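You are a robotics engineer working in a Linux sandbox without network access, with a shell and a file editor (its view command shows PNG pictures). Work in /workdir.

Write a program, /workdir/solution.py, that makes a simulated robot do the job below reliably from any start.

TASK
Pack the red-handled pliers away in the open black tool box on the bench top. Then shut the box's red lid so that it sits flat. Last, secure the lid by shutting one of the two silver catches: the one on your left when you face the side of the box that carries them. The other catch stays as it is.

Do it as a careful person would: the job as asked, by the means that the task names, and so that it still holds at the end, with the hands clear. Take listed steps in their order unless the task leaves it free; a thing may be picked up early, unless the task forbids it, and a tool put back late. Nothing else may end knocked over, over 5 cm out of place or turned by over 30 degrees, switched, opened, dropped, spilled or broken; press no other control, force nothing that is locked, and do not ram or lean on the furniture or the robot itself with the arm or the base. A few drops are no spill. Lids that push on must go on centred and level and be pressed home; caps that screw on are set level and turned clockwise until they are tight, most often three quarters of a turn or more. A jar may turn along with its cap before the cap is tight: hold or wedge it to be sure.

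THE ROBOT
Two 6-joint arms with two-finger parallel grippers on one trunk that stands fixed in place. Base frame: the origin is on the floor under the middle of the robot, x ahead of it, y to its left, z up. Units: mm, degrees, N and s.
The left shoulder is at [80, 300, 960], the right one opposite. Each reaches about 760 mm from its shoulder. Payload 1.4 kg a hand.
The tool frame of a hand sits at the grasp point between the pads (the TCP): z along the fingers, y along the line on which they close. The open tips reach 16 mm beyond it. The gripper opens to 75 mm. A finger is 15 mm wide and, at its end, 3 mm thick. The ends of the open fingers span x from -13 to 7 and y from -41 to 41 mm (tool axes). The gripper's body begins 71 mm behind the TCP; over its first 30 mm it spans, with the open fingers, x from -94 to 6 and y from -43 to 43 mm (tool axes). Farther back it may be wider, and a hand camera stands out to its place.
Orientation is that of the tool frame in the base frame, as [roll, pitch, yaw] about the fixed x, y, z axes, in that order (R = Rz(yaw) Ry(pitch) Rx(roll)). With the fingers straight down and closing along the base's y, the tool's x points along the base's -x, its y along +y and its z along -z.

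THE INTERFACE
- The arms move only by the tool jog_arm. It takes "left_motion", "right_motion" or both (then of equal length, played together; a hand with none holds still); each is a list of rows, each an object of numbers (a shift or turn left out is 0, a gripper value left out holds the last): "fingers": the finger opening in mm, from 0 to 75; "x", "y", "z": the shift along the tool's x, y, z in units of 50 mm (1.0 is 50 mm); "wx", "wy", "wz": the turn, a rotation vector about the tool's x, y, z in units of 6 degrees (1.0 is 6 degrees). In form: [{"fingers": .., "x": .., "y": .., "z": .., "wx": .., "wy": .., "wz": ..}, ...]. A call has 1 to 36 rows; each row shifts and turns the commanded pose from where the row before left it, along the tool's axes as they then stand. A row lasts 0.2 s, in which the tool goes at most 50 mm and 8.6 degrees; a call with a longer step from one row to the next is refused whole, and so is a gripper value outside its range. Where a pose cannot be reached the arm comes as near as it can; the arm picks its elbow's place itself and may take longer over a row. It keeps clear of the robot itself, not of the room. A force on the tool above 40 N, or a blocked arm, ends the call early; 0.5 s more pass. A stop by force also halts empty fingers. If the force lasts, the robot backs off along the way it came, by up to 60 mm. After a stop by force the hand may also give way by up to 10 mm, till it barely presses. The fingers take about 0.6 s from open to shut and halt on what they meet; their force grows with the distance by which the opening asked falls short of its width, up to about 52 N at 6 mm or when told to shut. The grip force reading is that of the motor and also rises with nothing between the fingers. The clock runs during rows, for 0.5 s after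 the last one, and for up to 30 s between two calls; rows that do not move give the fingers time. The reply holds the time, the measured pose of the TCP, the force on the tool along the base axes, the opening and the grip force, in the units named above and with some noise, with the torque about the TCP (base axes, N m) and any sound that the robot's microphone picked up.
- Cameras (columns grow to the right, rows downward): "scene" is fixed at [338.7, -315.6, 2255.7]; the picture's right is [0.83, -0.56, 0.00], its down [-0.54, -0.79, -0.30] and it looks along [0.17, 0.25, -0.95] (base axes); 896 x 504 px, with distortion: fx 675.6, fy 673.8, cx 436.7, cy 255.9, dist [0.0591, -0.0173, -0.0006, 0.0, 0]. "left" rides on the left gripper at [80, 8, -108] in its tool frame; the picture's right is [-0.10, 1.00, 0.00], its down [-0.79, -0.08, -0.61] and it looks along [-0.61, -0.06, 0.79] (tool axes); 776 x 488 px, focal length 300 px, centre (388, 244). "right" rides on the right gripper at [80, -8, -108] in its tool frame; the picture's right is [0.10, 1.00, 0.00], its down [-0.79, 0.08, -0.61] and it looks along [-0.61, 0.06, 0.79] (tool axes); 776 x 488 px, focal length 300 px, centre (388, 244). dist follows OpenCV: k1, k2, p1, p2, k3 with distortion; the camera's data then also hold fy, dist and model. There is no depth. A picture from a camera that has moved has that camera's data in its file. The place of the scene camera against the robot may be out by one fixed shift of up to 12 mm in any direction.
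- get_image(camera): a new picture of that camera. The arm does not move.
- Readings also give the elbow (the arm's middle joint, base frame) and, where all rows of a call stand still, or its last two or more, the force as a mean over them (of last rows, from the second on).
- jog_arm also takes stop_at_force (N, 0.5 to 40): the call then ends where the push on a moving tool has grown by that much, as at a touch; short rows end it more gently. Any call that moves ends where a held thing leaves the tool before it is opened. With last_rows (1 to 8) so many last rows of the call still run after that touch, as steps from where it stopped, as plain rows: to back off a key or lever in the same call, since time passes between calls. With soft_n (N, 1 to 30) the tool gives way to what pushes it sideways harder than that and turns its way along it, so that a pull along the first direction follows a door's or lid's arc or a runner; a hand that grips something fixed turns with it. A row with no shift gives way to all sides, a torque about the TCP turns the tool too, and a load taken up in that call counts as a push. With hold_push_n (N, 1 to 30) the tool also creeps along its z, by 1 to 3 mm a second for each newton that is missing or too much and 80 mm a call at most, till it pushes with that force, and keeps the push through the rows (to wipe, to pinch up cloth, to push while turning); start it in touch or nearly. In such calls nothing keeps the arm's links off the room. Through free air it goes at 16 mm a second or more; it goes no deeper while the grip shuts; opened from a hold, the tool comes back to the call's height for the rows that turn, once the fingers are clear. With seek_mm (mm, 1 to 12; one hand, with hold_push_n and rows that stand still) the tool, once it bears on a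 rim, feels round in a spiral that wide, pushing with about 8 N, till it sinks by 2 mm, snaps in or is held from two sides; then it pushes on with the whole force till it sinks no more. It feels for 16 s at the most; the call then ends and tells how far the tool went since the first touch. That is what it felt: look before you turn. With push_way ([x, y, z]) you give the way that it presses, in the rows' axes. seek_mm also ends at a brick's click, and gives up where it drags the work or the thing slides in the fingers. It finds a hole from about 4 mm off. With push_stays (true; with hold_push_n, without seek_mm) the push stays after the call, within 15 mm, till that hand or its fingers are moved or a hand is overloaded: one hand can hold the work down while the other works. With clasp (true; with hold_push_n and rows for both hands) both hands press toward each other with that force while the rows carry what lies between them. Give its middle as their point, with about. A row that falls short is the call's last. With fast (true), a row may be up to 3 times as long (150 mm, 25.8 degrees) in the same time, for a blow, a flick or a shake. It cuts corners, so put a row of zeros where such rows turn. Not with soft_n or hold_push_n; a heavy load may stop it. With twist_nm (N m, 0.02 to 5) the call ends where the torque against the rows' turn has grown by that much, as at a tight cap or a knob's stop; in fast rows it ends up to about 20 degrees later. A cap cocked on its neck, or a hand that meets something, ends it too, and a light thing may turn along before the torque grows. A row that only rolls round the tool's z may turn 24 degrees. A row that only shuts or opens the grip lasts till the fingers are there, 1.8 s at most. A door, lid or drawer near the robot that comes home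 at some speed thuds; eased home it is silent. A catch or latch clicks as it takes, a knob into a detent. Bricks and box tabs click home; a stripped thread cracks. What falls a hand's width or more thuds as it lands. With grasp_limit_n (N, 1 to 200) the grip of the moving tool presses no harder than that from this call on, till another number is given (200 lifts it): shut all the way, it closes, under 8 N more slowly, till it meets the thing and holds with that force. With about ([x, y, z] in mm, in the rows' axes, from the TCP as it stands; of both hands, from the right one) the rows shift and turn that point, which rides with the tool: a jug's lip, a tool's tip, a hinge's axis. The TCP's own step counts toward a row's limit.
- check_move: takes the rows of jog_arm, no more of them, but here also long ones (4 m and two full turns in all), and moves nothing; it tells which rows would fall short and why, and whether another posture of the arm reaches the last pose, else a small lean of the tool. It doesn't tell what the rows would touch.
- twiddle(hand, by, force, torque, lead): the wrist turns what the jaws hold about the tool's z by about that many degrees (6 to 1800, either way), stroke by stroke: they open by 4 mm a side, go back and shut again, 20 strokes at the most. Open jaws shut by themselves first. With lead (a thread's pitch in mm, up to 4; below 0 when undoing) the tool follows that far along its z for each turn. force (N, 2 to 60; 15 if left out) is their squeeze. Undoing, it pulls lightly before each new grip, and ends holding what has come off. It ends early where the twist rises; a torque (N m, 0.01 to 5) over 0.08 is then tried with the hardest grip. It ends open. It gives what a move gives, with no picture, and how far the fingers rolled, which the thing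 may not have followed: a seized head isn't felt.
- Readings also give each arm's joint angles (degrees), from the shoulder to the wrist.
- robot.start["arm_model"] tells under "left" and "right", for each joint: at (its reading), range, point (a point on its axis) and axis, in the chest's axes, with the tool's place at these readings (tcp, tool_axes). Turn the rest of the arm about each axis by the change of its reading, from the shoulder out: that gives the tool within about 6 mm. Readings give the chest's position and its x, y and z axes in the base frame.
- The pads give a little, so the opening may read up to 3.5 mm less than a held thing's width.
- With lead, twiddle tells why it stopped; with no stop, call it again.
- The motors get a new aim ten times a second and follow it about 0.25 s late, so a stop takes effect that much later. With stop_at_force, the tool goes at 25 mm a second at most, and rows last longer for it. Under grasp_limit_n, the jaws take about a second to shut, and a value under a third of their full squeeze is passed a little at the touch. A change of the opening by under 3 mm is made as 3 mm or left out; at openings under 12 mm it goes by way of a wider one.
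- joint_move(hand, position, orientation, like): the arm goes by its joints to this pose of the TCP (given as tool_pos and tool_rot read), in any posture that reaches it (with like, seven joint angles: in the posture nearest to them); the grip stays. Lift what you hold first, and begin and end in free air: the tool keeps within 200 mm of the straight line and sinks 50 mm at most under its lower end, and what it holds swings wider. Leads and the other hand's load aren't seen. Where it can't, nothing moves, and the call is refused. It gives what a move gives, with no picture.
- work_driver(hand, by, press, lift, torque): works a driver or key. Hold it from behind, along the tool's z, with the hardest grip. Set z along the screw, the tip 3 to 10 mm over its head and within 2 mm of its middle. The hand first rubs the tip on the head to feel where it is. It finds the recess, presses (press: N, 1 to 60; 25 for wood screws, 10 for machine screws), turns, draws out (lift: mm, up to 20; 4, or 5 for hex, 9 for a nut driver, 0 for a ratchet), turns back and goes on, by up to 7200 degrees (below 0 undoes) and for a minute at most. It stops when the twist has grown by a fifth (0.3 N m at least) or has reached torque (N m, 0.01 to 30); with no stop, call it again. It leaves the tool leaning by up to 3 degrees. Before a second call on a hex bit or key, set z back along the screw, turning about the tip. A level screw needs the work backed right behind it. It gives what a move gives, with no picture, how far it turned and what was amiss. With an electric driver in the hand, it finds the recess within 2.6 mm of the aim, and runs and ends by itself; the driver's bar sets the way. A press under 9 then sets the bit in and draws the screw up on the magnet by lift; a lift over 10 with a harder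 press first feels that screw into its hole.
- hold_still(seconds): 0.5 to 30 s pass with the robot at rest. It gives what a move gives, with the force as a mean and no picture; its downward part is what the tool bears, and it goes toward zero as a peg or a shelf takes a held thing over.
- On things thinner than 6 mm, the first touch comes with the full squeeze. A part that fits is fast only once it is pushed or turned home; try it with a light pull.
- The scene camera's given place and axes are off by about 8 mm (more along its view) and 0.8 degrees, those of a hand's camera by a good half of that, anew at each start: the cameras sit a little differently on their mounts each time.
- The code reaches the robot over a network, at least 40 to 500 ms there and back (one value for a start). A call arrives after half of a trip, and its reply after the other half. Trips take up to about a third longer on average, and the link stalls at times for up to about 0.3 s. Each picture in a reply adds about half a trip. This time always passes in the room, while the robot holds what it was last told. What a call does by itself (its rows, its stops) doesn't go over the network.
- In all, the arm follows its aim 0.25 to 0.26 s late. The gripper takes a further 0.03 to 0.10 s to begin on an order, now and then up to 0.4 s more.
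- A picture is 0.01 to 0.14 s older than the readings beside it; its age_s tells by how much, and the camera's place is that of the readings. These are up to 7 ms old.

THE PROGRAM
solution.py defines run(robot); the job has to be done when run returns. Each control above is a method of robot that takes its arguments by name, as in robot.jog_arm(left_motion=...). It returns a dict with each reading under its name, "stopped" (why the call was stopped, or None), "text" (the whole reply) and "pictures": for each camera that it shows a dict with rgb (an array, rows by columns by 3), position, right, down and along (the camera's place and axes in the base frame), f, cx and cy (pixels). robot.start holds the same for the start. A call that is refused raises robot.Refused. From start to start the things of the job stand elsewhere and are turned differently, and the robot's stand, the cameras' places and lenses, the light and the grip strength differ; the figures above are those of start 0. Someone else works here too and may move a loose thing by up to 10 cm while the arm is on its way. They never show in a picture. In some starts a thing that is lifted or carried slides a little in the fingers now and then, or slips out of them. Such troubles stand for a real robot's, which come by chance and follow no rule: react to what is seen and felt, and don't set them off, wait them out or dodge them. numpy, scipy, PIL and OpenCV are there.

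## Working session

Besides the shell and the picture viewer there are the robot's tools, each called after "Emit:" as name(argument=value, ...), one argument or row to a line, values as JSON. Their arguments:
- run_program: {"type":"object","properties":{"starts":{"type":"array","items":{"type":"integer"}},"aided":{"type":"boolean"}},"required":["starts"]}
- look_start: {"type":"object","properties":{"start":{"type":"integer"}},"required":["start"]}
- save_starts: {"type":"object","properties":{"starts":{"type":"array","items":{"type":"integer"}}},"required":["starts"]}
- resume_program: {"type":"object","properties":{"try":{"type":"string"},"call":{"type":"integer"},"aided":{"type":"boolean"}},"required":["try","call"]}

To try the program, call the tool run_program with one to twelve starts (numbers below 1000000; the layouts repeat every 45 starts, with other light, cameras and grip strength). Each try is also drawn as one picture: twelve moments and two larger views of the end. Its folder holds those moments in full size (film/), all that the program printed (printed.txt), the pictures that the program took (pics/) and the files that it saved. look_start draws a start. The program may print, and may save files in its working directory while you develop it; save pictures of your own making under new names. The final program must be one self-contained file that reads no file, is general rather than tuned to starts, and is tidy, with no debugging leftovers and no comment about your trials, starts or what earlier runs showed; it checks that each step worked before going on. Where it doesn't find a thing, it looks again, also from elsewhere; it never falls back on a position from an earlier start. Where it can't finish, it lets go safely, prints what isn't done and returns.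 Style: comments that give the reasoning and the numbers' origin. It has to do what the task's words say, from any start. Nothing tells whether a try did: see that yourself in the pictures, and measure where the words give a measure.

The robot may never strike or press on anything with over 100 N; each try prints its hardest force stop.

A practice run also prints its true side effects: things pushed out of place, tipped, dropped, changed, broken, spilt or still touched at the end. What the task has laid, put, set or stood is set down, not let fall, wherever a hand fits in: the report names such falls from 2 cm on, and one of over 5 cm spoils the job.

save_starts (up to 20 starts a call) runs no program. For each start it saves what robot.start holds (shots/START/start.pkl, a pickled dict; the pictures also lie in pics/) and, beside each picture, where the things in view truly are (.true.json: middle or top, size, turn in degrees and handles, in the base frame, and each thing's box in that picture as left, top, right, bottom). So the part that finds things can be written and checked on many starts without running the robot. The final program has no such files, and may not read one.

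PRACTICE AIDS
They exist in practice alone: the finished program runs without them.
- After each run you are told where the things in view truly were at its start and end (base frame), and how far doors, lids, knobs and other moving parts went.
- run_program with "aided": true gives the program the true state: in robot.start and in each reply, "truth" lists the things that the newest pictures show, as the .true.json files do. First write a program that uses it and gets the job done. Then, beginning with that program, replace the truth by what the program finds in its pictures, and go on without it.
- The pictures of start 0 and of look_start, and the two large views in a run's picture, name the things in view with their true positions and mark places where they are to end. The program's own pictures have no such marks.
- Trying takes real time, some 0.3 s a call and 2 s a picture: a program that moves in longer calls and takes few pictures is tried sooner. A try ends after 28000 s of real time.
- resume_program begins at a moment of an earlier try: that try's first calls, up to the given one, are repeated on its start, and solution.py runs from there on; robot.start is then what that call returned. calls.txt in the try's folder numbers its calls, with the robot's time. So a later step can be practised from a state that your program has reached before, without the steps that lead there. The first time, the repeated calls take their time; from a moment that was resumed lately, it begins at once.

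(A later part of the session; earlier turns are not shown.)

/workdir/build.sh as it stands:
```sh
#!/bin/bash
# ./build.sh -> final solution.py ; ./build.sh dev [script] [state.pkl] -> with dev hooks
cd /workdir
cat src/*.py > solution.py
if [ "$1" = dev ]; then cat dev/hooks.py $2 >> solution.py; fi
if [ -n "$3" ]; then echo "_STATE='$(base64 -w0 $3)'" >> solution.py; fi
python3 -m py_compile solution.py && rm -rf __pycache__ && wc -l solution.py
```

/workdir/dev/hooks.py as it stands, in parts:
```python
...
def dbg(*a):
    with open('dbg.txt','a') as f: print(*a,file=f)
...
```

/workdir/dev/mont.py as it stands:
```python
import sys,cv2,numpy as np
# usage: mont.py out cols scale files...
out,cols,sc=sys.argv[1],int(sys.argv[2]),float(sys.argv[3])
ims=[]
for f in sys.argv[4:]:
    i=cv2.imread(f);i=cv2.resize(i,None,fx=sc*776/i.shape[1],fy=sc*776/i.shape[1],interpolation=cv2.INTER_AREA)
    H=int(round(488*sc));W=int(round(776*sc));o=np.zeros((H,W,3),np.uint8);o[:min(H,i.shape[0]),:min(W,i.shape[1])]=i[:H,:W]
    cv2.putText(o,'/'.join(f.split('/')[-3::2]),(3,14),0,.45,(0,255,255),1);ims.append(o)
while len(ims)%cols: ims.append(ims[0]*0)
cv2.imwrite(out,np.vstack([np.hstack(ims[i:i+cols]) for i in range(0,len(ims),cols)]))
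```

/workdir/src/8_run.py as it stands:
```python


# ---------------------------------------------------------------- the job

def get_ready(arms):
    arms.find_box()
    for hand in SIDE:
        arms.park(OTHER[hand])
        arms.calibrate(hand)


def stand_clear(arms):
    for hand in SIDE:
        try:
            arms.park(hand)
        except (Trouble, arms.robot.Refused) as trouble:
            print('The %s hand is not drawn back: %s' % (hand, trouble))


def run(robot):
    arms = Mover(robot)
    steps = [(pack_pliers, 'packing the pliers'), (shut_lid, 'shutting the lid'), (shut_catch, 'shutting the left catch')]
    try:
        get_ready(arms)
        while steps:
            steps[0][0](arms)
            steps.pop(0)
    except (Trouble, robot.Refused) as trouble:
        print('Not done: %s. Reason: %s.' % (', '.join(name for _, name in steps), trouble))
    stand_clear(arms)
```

```bash
cd /workdir; cat runs/033_start*/printed.txt; f=runs/033_start3/dbg.txt; n=$(grep -n -m1 "== take_lid" $f | cut -d: -f1); head -n $n $f | sed -e 's/dq \[[^]]*\]//' -e 's/array//g' -e 's/  */ /g' | cut -c1-190 | tail -75
```

```text
 #16 look right True (123, 127, ([-0.4, -1.1, 0.9, -0. , -0. , -0.5, 0. ])) tries 1 box [686.8 119.2 -12.1] tcp-in-box moved [6.7 8.4 2.8] [-0. 0.4 0.1 -2.1 -0.9 -0.3]
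 #17 t=40 r to [ 432.1 111.5 1138.4] err [-0.2 -0.7 2.7] F [-0.9, -2.8, -0.8] w 75.0 
 #18 look right True (61, 97, ([-0.7, 2.8, 1.1, 0.5, 0.6, -0.3, 0. ])) tries 1 box [687.5 122.4 -11.9] tcp-in-box moved [ 8.1 -7.3 -1.1] [-1. 0.6 0.1 -1.7 -0.8 -1.1]
 #19 t=45 r to [ 505.3 -109. 1156.8] err [ 1.1 1.2 -7.9] F [2.4, 1.7, -0.1] w 75.0 
 #20 look right True (71, 106, ([ 0.2, -0.4, -1.3, -0.4, 0.1, 0.3, 0. ])) tries 1 box [687.5 122.5 -11.9] tcp-in-box moved [-1.4 -1.7 2.1] [-1.2 0.2 0.1 -1.4 -1.1 -1.2]
 mount right True 67 72 [-2.6 5.4 5.6 -0.2 -0.1 0. ]
 #21 t=49 r to [ 364.4 -142. 1218.6] err [ 0.1 -0.2 -1.1] F [1.3, -0.6, 1.3] w 75.0 
 #22 look right True (134, 142, ([ 0.4, -0.9, 0. , 0.4, 0.1, -0.9, 0. ])) tries 1 box [685.9 117.8 -12.2] tcp-in-box moved [ 0.9 0.2 -0.4] [-0.5 0.3 0.4 -1.5 -1.1 -0.7]
 #23 t=54 r to [ 386.7 115.8 1173.8] err [ 1.1 -0.4 1.6] F [-1.3, -5.6, -2.8] w 75.0 
 #24 look right True (70, 126, ([-1.5, 2.6, 1.6, 0. , -0.2, 0.1, 0. ])) tries 1 box [685.5 117.4 -12.1] tcp-in-box moved [ 7.5 -2.2 -1.6] [-1.4 0.5 0. -0.9 -1.5 -1.2]
 #25 t=63 r to [ 512.9 -146.2 1145.7] err [-1.1 0.7 -0.4] F [-1.0, 0.5, -0.9] w 75.0 
 #26 look right True (96, 121, ([-0.1, -1.9, -1.3, 0. , -0.6, 0.5, 0. ])) tries 1 box [685.1 116.5 -12.1] tcp-in-box moved [-0.1 -0. 4.1] [-1.6 0.4 -0.3 -0.9 -2.3 -1.2]
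 mount right True 67 72 [-2.6 5.7 5.5 -0.2 -0.1 -0.1]
 #27 t=71 r to [ 270. -340. 1010.] err [-0.7 1.5 0.5] F [3.1, 0.9, 1.8] w 75.0 
 #28 look scene True (131, 152, ([-0. , -0.1, 0.2, 0.1, -0.1, 0. , 0. ])) tries 1 box [685. 117.5 -12. ] tcp-in-box moved [-0.1 1.9 0. ] 
 #28 pliers True (81, 92) tries 8 [ 586.4 -334. 29.3] 1 [([578.0, -325.0, 868.0], 29.0)]
 #29 t=77 r to [ 523.4 -283.6 994.4] err [-1.8 -0.5 -0.2] F [-4.5, -2.4, -0.1] w 75.0 
 #30 look right False (0, 0, ([0., 0., 0., 0., 0., 0., 0.])) tries 1 box [684.8 119. -12. ] tcp-in-box moved [0. 0. 0.] [-1.5 0.5 0.4 -2.1 -2.3 -1.2]
 #30 pliers True (84, 92) tries 1 [ 580.9 -323.5 29.1] 0 [([578.0, -325.0, 868.0], 29.0)]
 KEPT 30
== pick_up #30 [-46. 0. 38. 0.]
 #31 grip right (np.float64(75.0),) {} -> 75.0 0.1
 #32 t=84 r to [ 525.9 -354.1 911.5] err [0.3 0.2 1.9] F [0.3, -0.3, 3.1] w 75.0 
 #33 look right True (65, 65, ([-1.7, -2.1, -2.6, 0.3, -0.7, 0.1, 0. ])) tries 1 box [681.3 115.4 -12.5] tcp-in-box moved [3.9 4.1 4.9] [-1.8 0.2 -0.3 -1. -2.8 -0.5]
 #33 pliers True (79, 92) tries 1 [ 579.1 -326.7 28.8] 0 [([578.0, -325.0, 868.0], 29.0)]
 #34 t=87 r to [ 523.9 -357. 911.5] err [-1.4 -0.1 -0.9] F [1.1, 0.3, 1.9] w 75.0 
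 #34 settle 0x err [-1.4 -0.1 -0.9]
 #35 t=89 r to [ 532.6 -352.2 872.9] err [-0.6 -0.4 3.8] F [-0.3, -1.6, 4.3] w 75.0 
 #36 t=91 r to [ 531.9 -352.7 876.7] err [-0.3 -0.2 -0.4] F [0.5, 0.8, 4.7] w 75.0 ('push', [0.0, 0.0, -2.0])
 #37 grip right (0,) {} -> 54.2 53.1
 #38 t=96 r to [ 523.9 -357. 911.5] err [-4.9 0.1 -6.3] F [-1.4, -0.1, -4.3] w 54.2 
 #39 grip right (0,) {} -> 54.2 52.7
 #40 truth pliers@[565, -327, 894]/31.0/1 x lid=105.0 catch=90.0
 plan_lay right 0.1
 plan_lay left 23.6
 plan_lay left 23.7
 KEPT 40
== hand_over #40 0 
 #41 grip left (75.0,) {} -> 75.0 0.0
 #42 t=106 r to [ 605.4 -213.5 958. ] err [ 5.7 -0.8 26.4] F [0.9, -0.2, -0.4] w 54.2 
 #43 grip right (0,) {} -> 54.2 52.9
 #44 t=113 l to [ 534.8 -80.8 1053.3] err [ 1.5 -1.1 4.7] F [1.5, -1.3, 1.9] w 75.0 
 #45 see_load True 48 68 moved [ 0.4 -0.9 -2. 0.1 -4.1 1.2] pliers at [ 606.7 -162.1 997. ]
 #46 truth pliers@[602, -151, 999]/105.0/65 x lid=105.0 catch=90.0 ol box@[668, 122, 921]/-12.0/0
 #47 t=116 l to [ 558.4 -96.3 1035.2] err [-0.3 -0.5 1.1] F [-6.9, 9.3, -3.7] w 75.0 
 #47 settle 0x err [-0.3 -0.5 1.1]
 #48 t=119 l to [ 586.8 -106. 1017.2] err [-0.4 0.6 1.9] F [-10.6, 9.0, -2.2] w 75.0 
 #49 grip left (0,) {} -> 22.8 53.1
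 #50 t=123 l to [ 586.7 -106. 1018.4] err [ 0.9 -0.6 2. ] F [0.0, -1.4, 0.5] w 22.8 
 #51 t=125 r to [ 611.4 -214.5 983.9] err [ 0.9 -0.8 1.5] F [-2.7, 0.9, -3.2] w 54.2 
 #52 grip right (75.0,) {} -> 75.0 0.2
 #53 t=129 r to [ 581.1 -264.8 997.3] err [ 4.3 1.5 19.8] F [4.0, 0.1, -0.2] w 75.0 
 #54 t=134 r to [ 270. -340. 1010.] err [-3.1 -2.5 3.3] F [0.6, -1.0, -0.7] w 75.0 
 #55 truth pliers@[602, -153, 999]/104.0/65 x lid=105.0 catch=90.0 ol box@[668, 122, 921]/-12.0/0
 KEPT 55
== lay_in_box #55 left
 plan_lay left 23.5
 plan_descent left 24.7
 #56 t=141 l to [ 666.5 95.3 1040.5] err [-2.7 0.8 0.6] F [1.3, -0.2, 1.1] w 22.8 
 #57 grip left (0,) {} -> 22.8 53.5
 #58 look left True (71, 76, ([ 1. , -0.1, 1.3, -0.5, -0.1, 0.4, 0. ])) tries 1 box [681.9 114.4 -12.5] tcp-in-box moved [-1.2 -0.4 -3.6] [ 1.2 -0.1 -0.5 -3.6 1.4 -1.3]
 #59 t=145 l to [ 667.1 95.1 1040.5] err [-2.2 0.3 -5.6] F [-9.3, 2.9, -6.8] w 22.8 
 #60 settle 1x err [ 0.3 -0.3 1.4]
 #61 t=151 l to [668. 108.5 895.8] err [-2.2 -1.4 -2.3] F [-12.9, 3.3, -5.2] w 22.8 
 #62 t=153 l to [665.4 111.3 875.5] err [ 0.5 -1.9 12. ] F [-2.5, 0.5, 0.4] w 22.8 
 #63 t=155 l to [665.9 109.3 887.5] err [-0.9 0.3 -1.4] F [0.7, 0.0, 3.1] w 22.8 ('push', [0.0, 0.0, -2.0])
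 #64 grip left (0, 2) {} -> 23.5 6.2
 #65 grip left (40.8,) {} -> 40.5 0.0
 #66 t=163 l to [ 667.1 95.1 1040.5] err [ 3.5 0.2 -2. ] F [1.9, 0.3, -1.4] w 40.5 
 #67 truth pliers@[701, 105, 872]/161.0/1 x lid=105.0 catch=90.0 ol box@[668, 122, 921]/-12.0/0
 #68 t=167 l to [ 480.8 104.9 1095.5] err [-1.1 -0. -4.8] F [0.2, 0.7, -1.1] w 40.5 
 #69 look left True (87, 93, ([-0.7, 0. , -0.9, -0. , 0.4, 0.3, 0. ])) tries 1 box [682.1 114.2 -12.5] tcp-in-box moved [ 0.3 -0.4 1.1] [ 1.4 -0.1 -0.6 -3.8 1.7 -1.3]
 #69 pliers True (68, 92) tries 16 [712.6 90. 159.3] 0 [([701.0, 105.0, 872.0], 161.0)]
 KEPT 69
== take_lid #69
```

View /workdir/runs/033_start3/film.png

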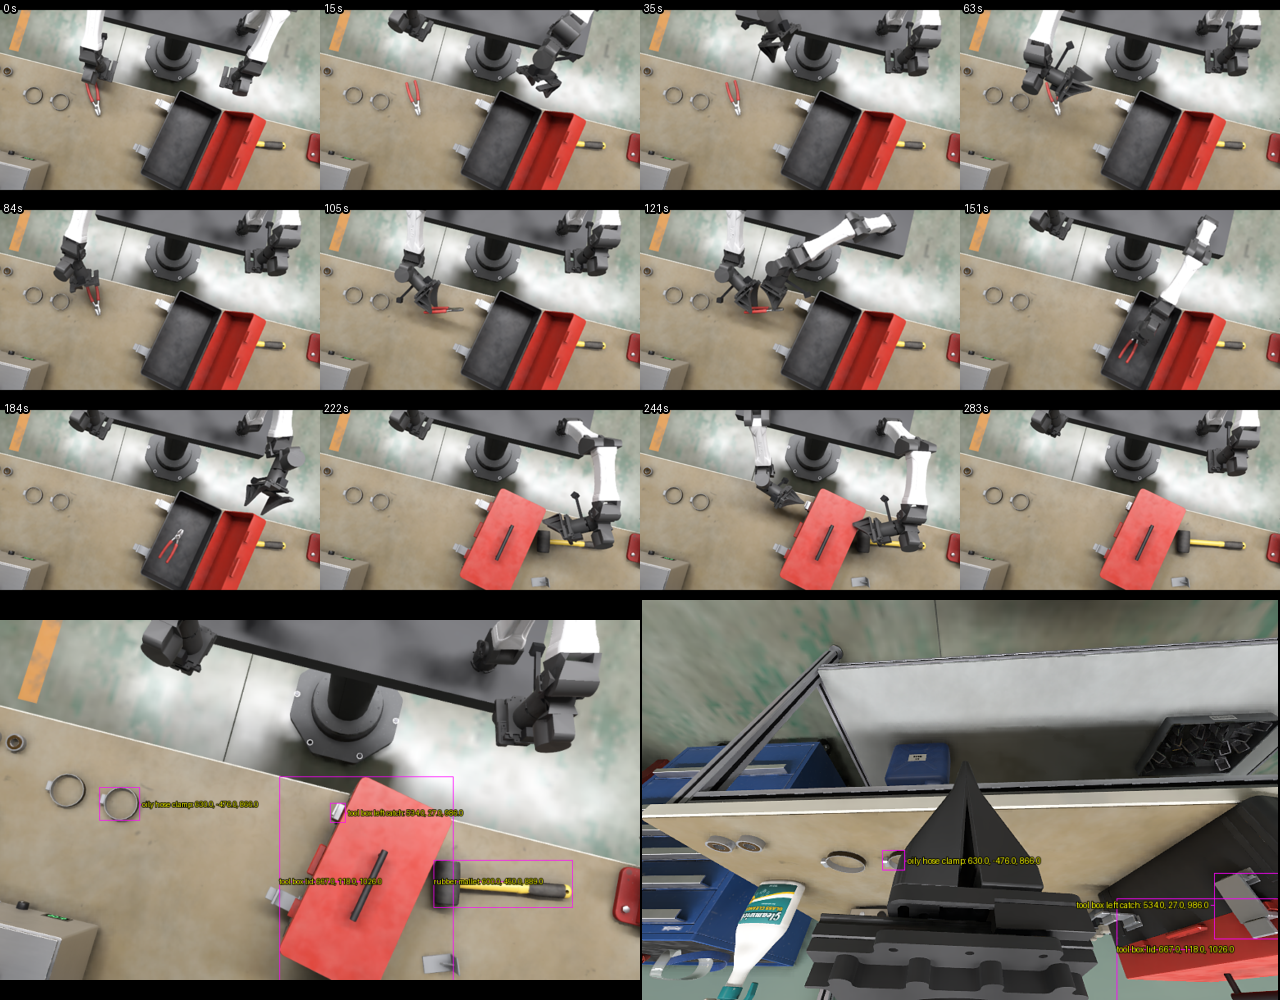

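```bash
cd /workdir && grep -E "^   #(42|44|47|48|50|51|53|54|56|59|61|62|63) " runs/033_start3/dbg.txt | cut -c1-170; grep -E "look|mount" runs/033_start3/dbg.txt | head -12 | sed 's/array//g; s/  */ /g' | cut -c1-190; ls runs/033_start3 | head -60 | tr '\n' ' '; python3 dev/mont.py /tmp/m.png 3 0.62 runs/033_start3/v0{16,18,20,24,33}_right.jpg runs/033_start3/v045_load.jpg
```

```text
   #42 t=106 r to [ 605.4 -213.5  958. ] err [ 5.7 -0.8 26.4] dq [-0.1 -1.6 -1.4 -0.6 -0.2 -0.1] F [0.9, -0.2, -0.4] w 54.2 
   #44 t=113 l to [ 534.8  -80.8 1053.3] err [ 1.5 -1.1  4.7] dq [-0.   0.1 -0.8 -0.1  0.1  0. ] F [1.5, -1.3, 1.9] w 75.0 
   #47 t=116 l to [ 558.4  -96.3 1035.2] err [-0.3 -0.5  1.1] dq [ 0.1  0.3 -0.9  0.9  0.   0. ] F [-6.9, 9.3, -3.7] w 75.0 
   #47 settle 0x err [-0.3 -0.5  1.1]
   #48 t=119 l to [ 586.8 -106.  1017.2] err [-0.4  0.6  1.9] dq [-0.1  0.  -0.7  0.9 -0.2 -0.1] F [-10.6, 9.0, -2.2] w 75.0 
   #50 t=123 l to [ 586.7 -106.  1018.4] err [ 0.9 -0.6  2. ] dq [-0.   0.1 -0.3 -0.2  0.  -0.2] F [0.0, -1.4, 0.5] w 22.8 
   #51 t=125 r to [ 611.4 -214.5  983.9] err [ 0.9 -0.8  1.5] dq [-0.1 -0.1 -0.3  0.3  0.1 -0.2] F [-2.7, 0.9, -3.2] w 54.2 
   #53 t=129 r to [ 581.1 -264.8  997.3] err [ 4.3  1.5 19.8] dq [ 0.2 -0.7 -0.9 -2.7 -0.4  1.2] F [4.0, 0.1, -0.2] w 75.0 
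   #54 t=134 r to [ 270. -340. 1010.] err [-3.1 -2.5  3.3] dq [-0.7 -0.6 -0.3  0.7 -0.3 -1.4] F [0.6, -1.0, -0.7] w 75.0 
   #56 t=141 l to [ 666.5   95.3 1040.5] err [-2.7  0.8  0.6] dq [ 0.1  0.4 -1.4  1.8  0.3 -0.2] F [1.3, -0.2, 1.1] w 22.8 
   #59 t=145 l to [ 667.1   95.1 1040.5] err [-2.2  0.3 -5.6] dq [-0.   0.1  0.5  0.5 -0.2 -0.2] F [-9.3, 2.9, -6.8] w 22.8 
   #61 t=151 l to [668.  108.5 895.8] err [-2.2 -1.4 -2.3] dq [ 0.2 -0.4  1.1 -0.4  0.   0.3] F [-12.9, 3.3, -5.2] w 22.8 
   #62 t=153 l to [665.4 111.3 875.5] err [ 0.5 -1.9 12. ] dq [ 0.1 -1.  -0.3  0.3 -0.1  0.1] F [-2.5, 0.5, 0.4] w 22.8 
   #63 t=155 l to [665.9 109.3 887.5] err [-0.9  0.3 -1.4] dq [-0.   0.7 -1.2  1.1  0.  -0. ] F [0.7, 0.0, 3.1] w 22.8 ('push', [0.0, 0.0, -2.0])
 #1 look scene True (150, 152, ([ 3.5, 1.3, -0.8, 0.1, 0.6, 3.5, 0. ])) tries 7 box [636.5 131.9 -11.7] tcp-in-box moved [-596.4 -258.4 0. ] 
 #4 look scene True (134, 152, ([-0.3, -0.2, -0.2, 0.8, 0.3, 0.1, 0. ])) tries 1 box [639.3 127.4 -11.5] tcp-in-box moved [-4.5 5.7 0. ] 
 #8 look left True (111, 119, ([ 0.6, 0. , -3.6, -0.9, 1. , 0.1, 0. ])) tries 1 box [664.6 124. -11.6] tcp-in-box moved [-23.5 -1.1 21.6] [ 0.3 -1.5 -1.3 -1.4 1. -1.5]
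 #10 look left True (98, 122, ([ 0.6, 1. , 0.4, -0.1, -0.2, 0.3, 0. ])) tries 1 box [667.9 121.5 -11.7] tcp-in-box moved [-3.7 1.8 -1.6] [ 0.3 -1.4 -1.2 -1.3 0.9 -1.6]
 #12 look left True (189, 215, ([ 1.8, -1. , 1.4, -0.2, 1.4, -0.7, 0. ])) tries 1 box [674.4 122.9 -11.7] tcp-in-box moved [-1.6 2.8 -7.9] [ 0.5 -0.7 -0.4 -3.3 2. -1.3]
 mount left True 70 72 [ 2.6 -0.5 -3.4 -0. 0.1 0. ]
 #16 look right True (123, 127, ([-0.4, -1.1, 0.9, -0. , -0. , -0.5, 0. ])) tries 1 box [686.8 119.2 -12.1] tcp-in-box moved [6.7 8.4 2.8] [-0. 0.4 0.1 -2.1 -0.9 -0.3]
 #18 look right True (61, 97, ([-0.7, 2.8, 1.1, 0.5, 0.6, -0.3, 0. ])) tries 1 box [687.5 122.4 -11.9] tcp-in-box moved [ 8.1 -7.3 -1.1] [-1. 0.6 0.1 -1.7 -0.8 -1.1]
 #20 look right True (71, 106, ([ 0.2, -0.4, -1.3, -0.4, 0.1, 0.3, 0. ])) tries 1 box [687.5 122.5 -11.9] tcp-in-box moved [-1.4 -1.7 2.1] [-1.2 0.2 0.1 -1.4 -1.1 -1.2]
 mount right True 67 72 [-2.6 5.4 5.6 -0.2 -0.1 0. ]
 #22 look right True (134, 142, ([ 0.4, -0.9, 0. , 0.4, 0.1, -0.9, 0. ])) tries 1 box [685.9 117.8 -12.2] tcp-in-box moved [ 0.9 0.2 -0.4] [-0.5 0.3 0.4 -1.5 -1.1 -0.7]
 #24 look right True (70, 126, ([-1.5, 2.6, 1.6, 0. , -0.2, 0.1, 0. ])) tries 1 box [685.5 117.4 -12.1] tcp-in-box moved [ 7.5 -2.2 -1.6] [-1.4 0.5 0. -0.9 -1.5 -1.2]
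calls.txt dbg.txt film film.png pics printed.txt solution.py state_30.pkl state_40.pkl state_55.pkl state_69.pkl v001_scene.jpg v004_scene.jpg v008_left.jpg v010_left.jpg v012_left.jpg v016_right.jpg v018_right.jpg v020_right.jpg v022_right.jpg v024_right.jpg v026_right.jpg v028_pliers.jpg v028_scene.jpg v030_pliers.jpg v030_right.jpg v033_pliers.jpg v033_right.jpg v040_snap_scene.jpg v045_load.jpg v046_snap_scene.jpg v055_snap_scene.jpg v058_left.jpg v067_snap_scene.jpg v069_left.jpg v069_pliers.jpg v072_left.jpg v077_snap_scene.jpg v083_snap_scene.jpg v085_left.jpg v086_lid.jpg v089_left.jpg v092_snap_scene.jpg v095_right.jpg v099_snap_scene.jpg v109_snap_scene.jpg v114_snap_scene.jpg 
```

View /tmp/m.png

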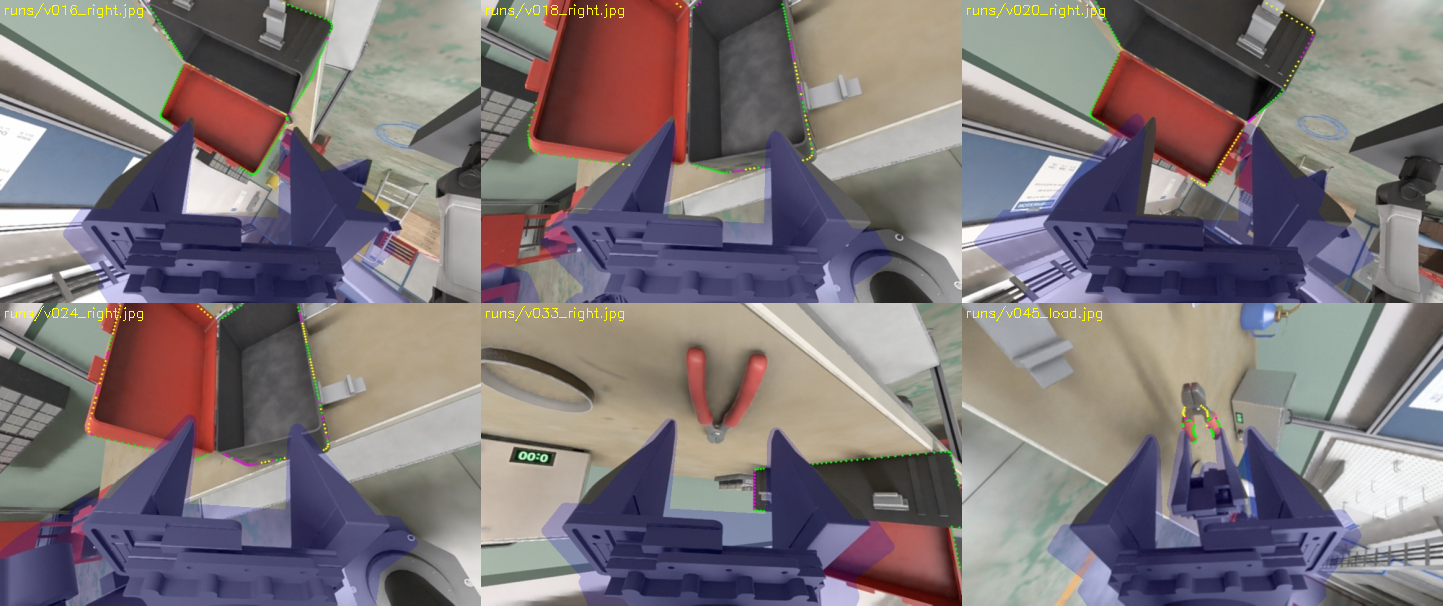

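```bash
cd /workdir && cat > pl.sh <<'EOF'
#!/bin/bash
# pl.sh run : the pliers part of a log
f=/workdir/runs/$1/dbg.txt; a=$(grep -n -m1 " pliers " $f | cut -d: -f1); n=$(grep -n -m1 "== take_lid" $f | cut -d: -f1)
sed -n "${a:-1},${n:-\$}p" $f | grep -v "KEPT\|settle 0x" | sed -e 's/dq \[[^]]*\]//' -e 's/array//g' -e 's/np.float64//' -e 's/  */ /g' -e 's/, (\[[^]]*\]))/)/' -e 's/tcp-in-box //' -e 's/ x lid=105.0 catch=90.0//' -e 's/\.0\([],) ]\)/\1/g' | cut -c1-${2:-130}
EOF
chmod +x pl.sh; ./pl.sh 033_start4; ./pl.sh 033_start0 | grep -v " to \["
```

```text
 #22 pliers True (82, 92) tries 8 [ 729.3 -250. 97.2] 0 [([736, -249, 868], 96)]
 #23 t=63 r to [ 653.2 -297.1 991.1] err [1.4 0.2 4.3] F [-3.1, 0.4, -0.1] w 75 
 #24 look right False (0, 0) tries 1 box [657.6 -14.4 0.6] moved [0. 0. 0.] [ 0.3 -0.4 0.6 0.4 0.4 0.9]
 #24 pliers True (78, 92) tries 1 [ 727.4 -244.3 97.1] 0 [([736, -249, 868], 96)]
== nudge #24 [ -1. -46. 95.] [ 18. 48. -90.]
 #25 grip right (0,) {} -> 0 34.3
 #26 t=74 r to [ 760.6 -290.6 908.1] err [ 1.2 0.5 -0.8] F [-1.8, -1.5, 0.7] w 0 
 #27 t=76 r to [ 771.8 -286.7 871.4] err [ 0.1 -0.4 4.4] F [-7.5, 0.2, 0.8] w 0 
 #28 t=78 r to [ 771.9 -287.1 875.8] err [-0.1 0.1 -2.5] F [-0.2, -0.8, 2.3] w 0 ('push', [0, 0, -2])
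 #29 t=82 r to [ 663.9 -288.1 873.3] err [ 5. -4.9 -0.3] F [4.6, -1.4, 1.3] w 0 ('push', [0, 0, -2])
 #30 t=84 r to [ 668.8 -293. 873. ] err [ 0.3 -0.3 1. ] F [0.2, -0.2, -0.6] w 0 
 #31 t=86 r to [ 657.6 -296.9 910.5] err [ 0.2 0.4 -5.6] F [3.2, 0.8, -1.8] w 0 
 #32 truth pliers@[636, -254, 868]/94.0/1 ol box@[660, -19, 921]/0.0/0
 #33 t=94 r to [ 597.2 -272.7 995.7] err [ 0.2 -0.4 1.6] F [-1.8, -0.9, -0.9] w 0 
 #34 look right False (0, 0) tries 1 box [657.6 -14. 0.6] moved [0. 0. 0.] [ 0.3 -0.4 0.5 0.3 0.5 0.9]
 #34 pliers True (72, 79) tries 9 [ 623.1 -247.4 94.5] 0 [([636, -254, 868], 94)]
== nudge #34 [ -1. -66. 65.] [ 0. 40. 0.]
 #35 grip right (0,) {} -> 0 34.6
 #36 t=103 r to [ 655.6 -309.3 910.7] err [0.5 0.3 5.1] F [-9, -0.5, -0.2] w 0 
 #37 settle 1x err [ 1.5 -0.4 0.1]
 #38 t=107 r to [ 665.9 -309.5 872.4] err [ 1.5 -0.3 3.4] F [-2.4, -1.2, 2.5] w 0 
 #39 t=109 r to [ 667.4 -309.8 875.8] err [-0.6 -0.3 -0.8] F [-6.6, -0.9, 3.2] w 0 ('push', [0, 0, -2])
 #40 t=112 r to [ 591.9 -317.9 875.1] err [ 9.3 -0.3 -0.2] F [7, -0.2, 1] w 0 ('push', [0, 0, -2])
 #41 t=114 r to [ 601.2 -318.1 874.9] err [1. 0.1 0.9] F [1.1, -0.1, 0.8] w 0 
 #42 t=116 r to [ 591.4 -317.7 913.7] err [-1.5 -0.1 -8.6] F [-0.4, -0.7, -1.7] w 0 
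 #43 truth pliers@[622, -260, 868]/52.0/1 ol box@[660, -19, 921]/0.0/0
 #44 t=121 r to [ 528.9 -292.7 994. ] err [-1.1 1.3 0.3] F [1.2, 0, 1.9] w 0 
 #45 look right False (14, 21) tries 1 box [657.3 -14.3 0.6] moved [0. 0. 0.] [ 0.3 -0.4 0.7 0.6 0.5 0.9]
 #45 pliers True (71, 80) tries 1 [ 608.8 -250.5 52.3] 0 [([622, -260, 868], 52)]
== pick_up #45 [-46. 0. 38. 0.]
 #46 grip right ((75),) {} -> 74.7 0.1
 #47 t=130 r to [ 570.3 -300.3 911.5] err [-1.4 0.2 1.7] F [1, -0.3, 2.1] w 74.7 
 #48 look right True (70, 76) tries 1 box [656.3 -14.9 0.5] moved [3.2 0.5 1. ] [ 0.3 -0.5 0.7 0.2 0.5 1.2]
 #48 pliers True (74, 92) tries 1 [ 613. -251.9 52.4] 0 [([622, -260, 868], 52)]
 #49 t=132 r to [ 574.5 -301.8 911.5] err [-0.7 -0.7 2.7] F [-6.5, 2.1, -1.7] w 74.7 
 #51 settle 2x err [-2. -0.5 -1.3]
 #52 t=137 r to [ 580.5 -294. 872.9] err [-2.6 -0.9 3.7] F [-1.7, -0.7, 4.7] w 74.7 
 #53 t=139 r to [ 577.9 -294.9 876.5] err [-0.5 -0.4 -0.5] F [-9.5, 1.4, 2.1] w 74.7 ('push', [0, 0, -2])
 #54 grip right (0,) {} -> 54.2 50.4
 #55 t=143 r to [ 574.5 -301.8 911.5] err [ -4.4 0.2 -10.6] F [4, -0.3, -3.2] w 54.2 
 #56 grip right (0,) {} -> 54.2 50.6
 #57 truth pliers@[613, -262, 890]/53.0/2 ol box@[660, -19, 921]/0.0/0
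 plan_lay right 23.2
== lay_in_box #57 right
 plan_lay right 23.2
 plan_descent right 24.6
 #58 t=152 r to [ 644.5 -1.4 1068.5] err [-7.3 -1.1 33.7] F [1.6, 1.3, 0.6] w 54.2 
 #59 grip right (0,) {} -> 54.2 50.3
 #60 look right True (46, 53) tries 1 box [656.1 -14.7 0.4] moved [-0. 0.2 -2.8] [ 0.3 -0.2 0.6 0.6 0.2 1. ]
 #61 t=155 r to [ 644.3 -1.2 1068.5] err [-8.1 -2.9 32.3] F [-5.9, -2.5, -4.7] w 54.2 
 #62 settle 1x err [-0.6 -0.6 -3.1]
 #63 t=162 r to [637.7 -15.9 899.4] err [ 2. -1.7 -0.1] F [-8.4, -3.8, -2.4] w 54.2 
 #64 t=164 r to [633.4 -19.7 876.3] err [4.6 1.3 7.1] F [5.8, 3.2, 1.7] w 54.2 
 #65 t=166 r to [637.9 -18.4 883.3] err [ 0.3 -0.7 -1.6] F [5.6, 2.7, 4.4] w 54.2 ('push', [0, 0, -2])
 #66 grip right (0, 2) {} -> 54.9 4.6
 #67 grip right (72.2,) {} -> 71.9 0.0
 #68 t=173 r to [ 644.3 -1.2 1068.5] err [ 2.2 1.6 -5.9] F [2.6, 1.9, 0.5] w 71.9 
 #69 truth pliers@[699, -9, 872]/20.0/1 ol box@[660, -19, 921]/0.0/0
 #70 t=178 r to [ 520.8 -71.5 1100.6] err [-1.2 0. 0.8] F [2.1, 1, -0.9] w 71.9 
 #71 look right True (75, 91) tries 1 box [656. -14.8 0.4] moved [1.1 0.3 0.3] [ 0.3 -0.1 0.5 0.3 0.3 0.9]
 #71 pliers True (58, 92) tries 16 [691. 5.5 21.1] 0 [([699, -9, 872], 20)]
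== take_lid #71
 #22 pliers True (77, 92) tries 8 [ 613.4 -257.7 -151.5] 0 [([610, -237, 868], -150)]
 #24 look right False (17, 22) tries 1 box [680.2 -46.2 2.8] moved [0. 0. 0.] [-0.7 0.3 -0.2 2.1 2.6 1.3]
 #24 pliers True (70, 87) tries 1 [ 612.7 -257.5 -151.7] 0 [([610, -237, 868], -150)]
== pick_up #24 [ 58. 180. 43. -10.]
 #25 grip right ((50.0808210840938),) {} -> 49.9 0.0
 #27 look right True (93, 100) tries 1 box [679. -47.7 2.7] moved [1.9 1.3 0.8] [-0.7 0.4 -0.5 2.4 2.7 1.5]
 #27 pliers True (54, 80) tries 25 [ 611.7 -258.2 -151.9] 0 [([610, -237, 868], -150)]
 #31 grip right (0,) {} -> 23.9 52.1
 #32 ['right'] STOP/TEXT stopped in row 10 (right hand): the held thing left the tool; the commanded pose is now the measured one 
 #33 grip right (0,) {} -> 0 38.6
 #34 truth pliers@[603, -239, 868]/-148.0/1 ol box@[677, -31, 921]/4.0/0
 #36 look right False (19, 32) tries 1 box [679. -47.8 2.7] moved [0. 0. 0.] [-0.7 0.3 -0.6 2.4 2.7 1.4]
 #36 pliers True (66, 80) tries 1 [ 606.5 -256.7 -149.9] 0 [([603, -239, 868], -148)]
== pick_up #36 [ 58. 180. 43. -10.]
 #37 grip right ((50.10166944752953),) {} -> 50.4 0.0
 #39 look right True (96, 104) tries 1 box [679. -47.8 2.7] moved [-0.4 -0.6 -0.5] [-0.7 0.3 -0.5 2.3 2.9 1.7]
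 #39 pliers True (55, 84) tries 17 [ 604.9 -257.8 -149.5] 0 [([603, -239, 868], -148)]
 #43 grip right (0,) {} -> 24.7 51.8
 #44 ['right'] STOP/TEXT stopped in row 10 (right hand): the held thing left the tool; the commanded pose is now the measured one 
 #45 grip right (0,) {} -> 0 40.3
 #46 truth pliers@[589, -239, 868]/-146.0/1 ol box@[677, -31, 921]/4.0/0
 #48 look right False (23, 33) tries 1 box [679. -47.9 2.7] moved [0. 0. 0.] [-0.7 0.3 -0.6 2.3 3. 1.7]
 #48 pliers True (62, 81) tries 17 [ 591.8 -260.6 -147.5] 0 [([589, -239, 868], -146)]
== pick_up #48 [ 58. 180. 43. 0.]
 #49 grip right ((50.08364512525128),) {} -> 49.7 0.1
 #51 look right True (95, 102) tries 1 box [678.9 -48.1 2.7] moved [-0.6 0.1 -1. ] [-0.7 0.4 -0.5 2.4 3. 1.6]
 #51 pliers True (64, 92) tries 25 [ 590.1 -259.1 -147.3] 0 [([589, -239, 868], -146)]
 #55 grip right (0,) {} -> 24.2 52.0
 #57 grip right (0,) {} -> 24.2 51.4
 #58 truth pliers@[573, -243, 881]/-144.0/11 ol box@[677, -31, 921]/4.0/0
 plan_lay right 24.1
== lay_in_box #58 right
 plan_lay right 24.1
 plan_descent right 24.6
 #60 grip right (0,) {} -> 24.2 52.6
 #61 look right True (32, 48) tries 1 box [678.8 -48.1 2.8] moved [ 0. -2.3 -3.6] [-0.9 0.6 -0.7 3.1 2.9 1.4]
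 #66 settle 4x err [0.8 0.3 5.4]
 #70 grip right (0, 2) {} -> 24.7 5.1
 #71 grip right (42.2,) {} -> 41.6 0.2
 #73 truth pliers@[714, -4, 872]/-155.0/1 ol box@[677, -31, 921]/4.0/0
 #75 look right True (73, 92) tries 1 box [678.3 -48.5 2.8] moved [1.1 1.3 0.5] [-1. 0.7 -0.8 2.8 2.6 0.9]
 #75 pliers True (69, 92) tries 16 [ 719.7 -27.5 -157.3] 1 [([714, -4, 872], -155)]
== take_lid #75
```

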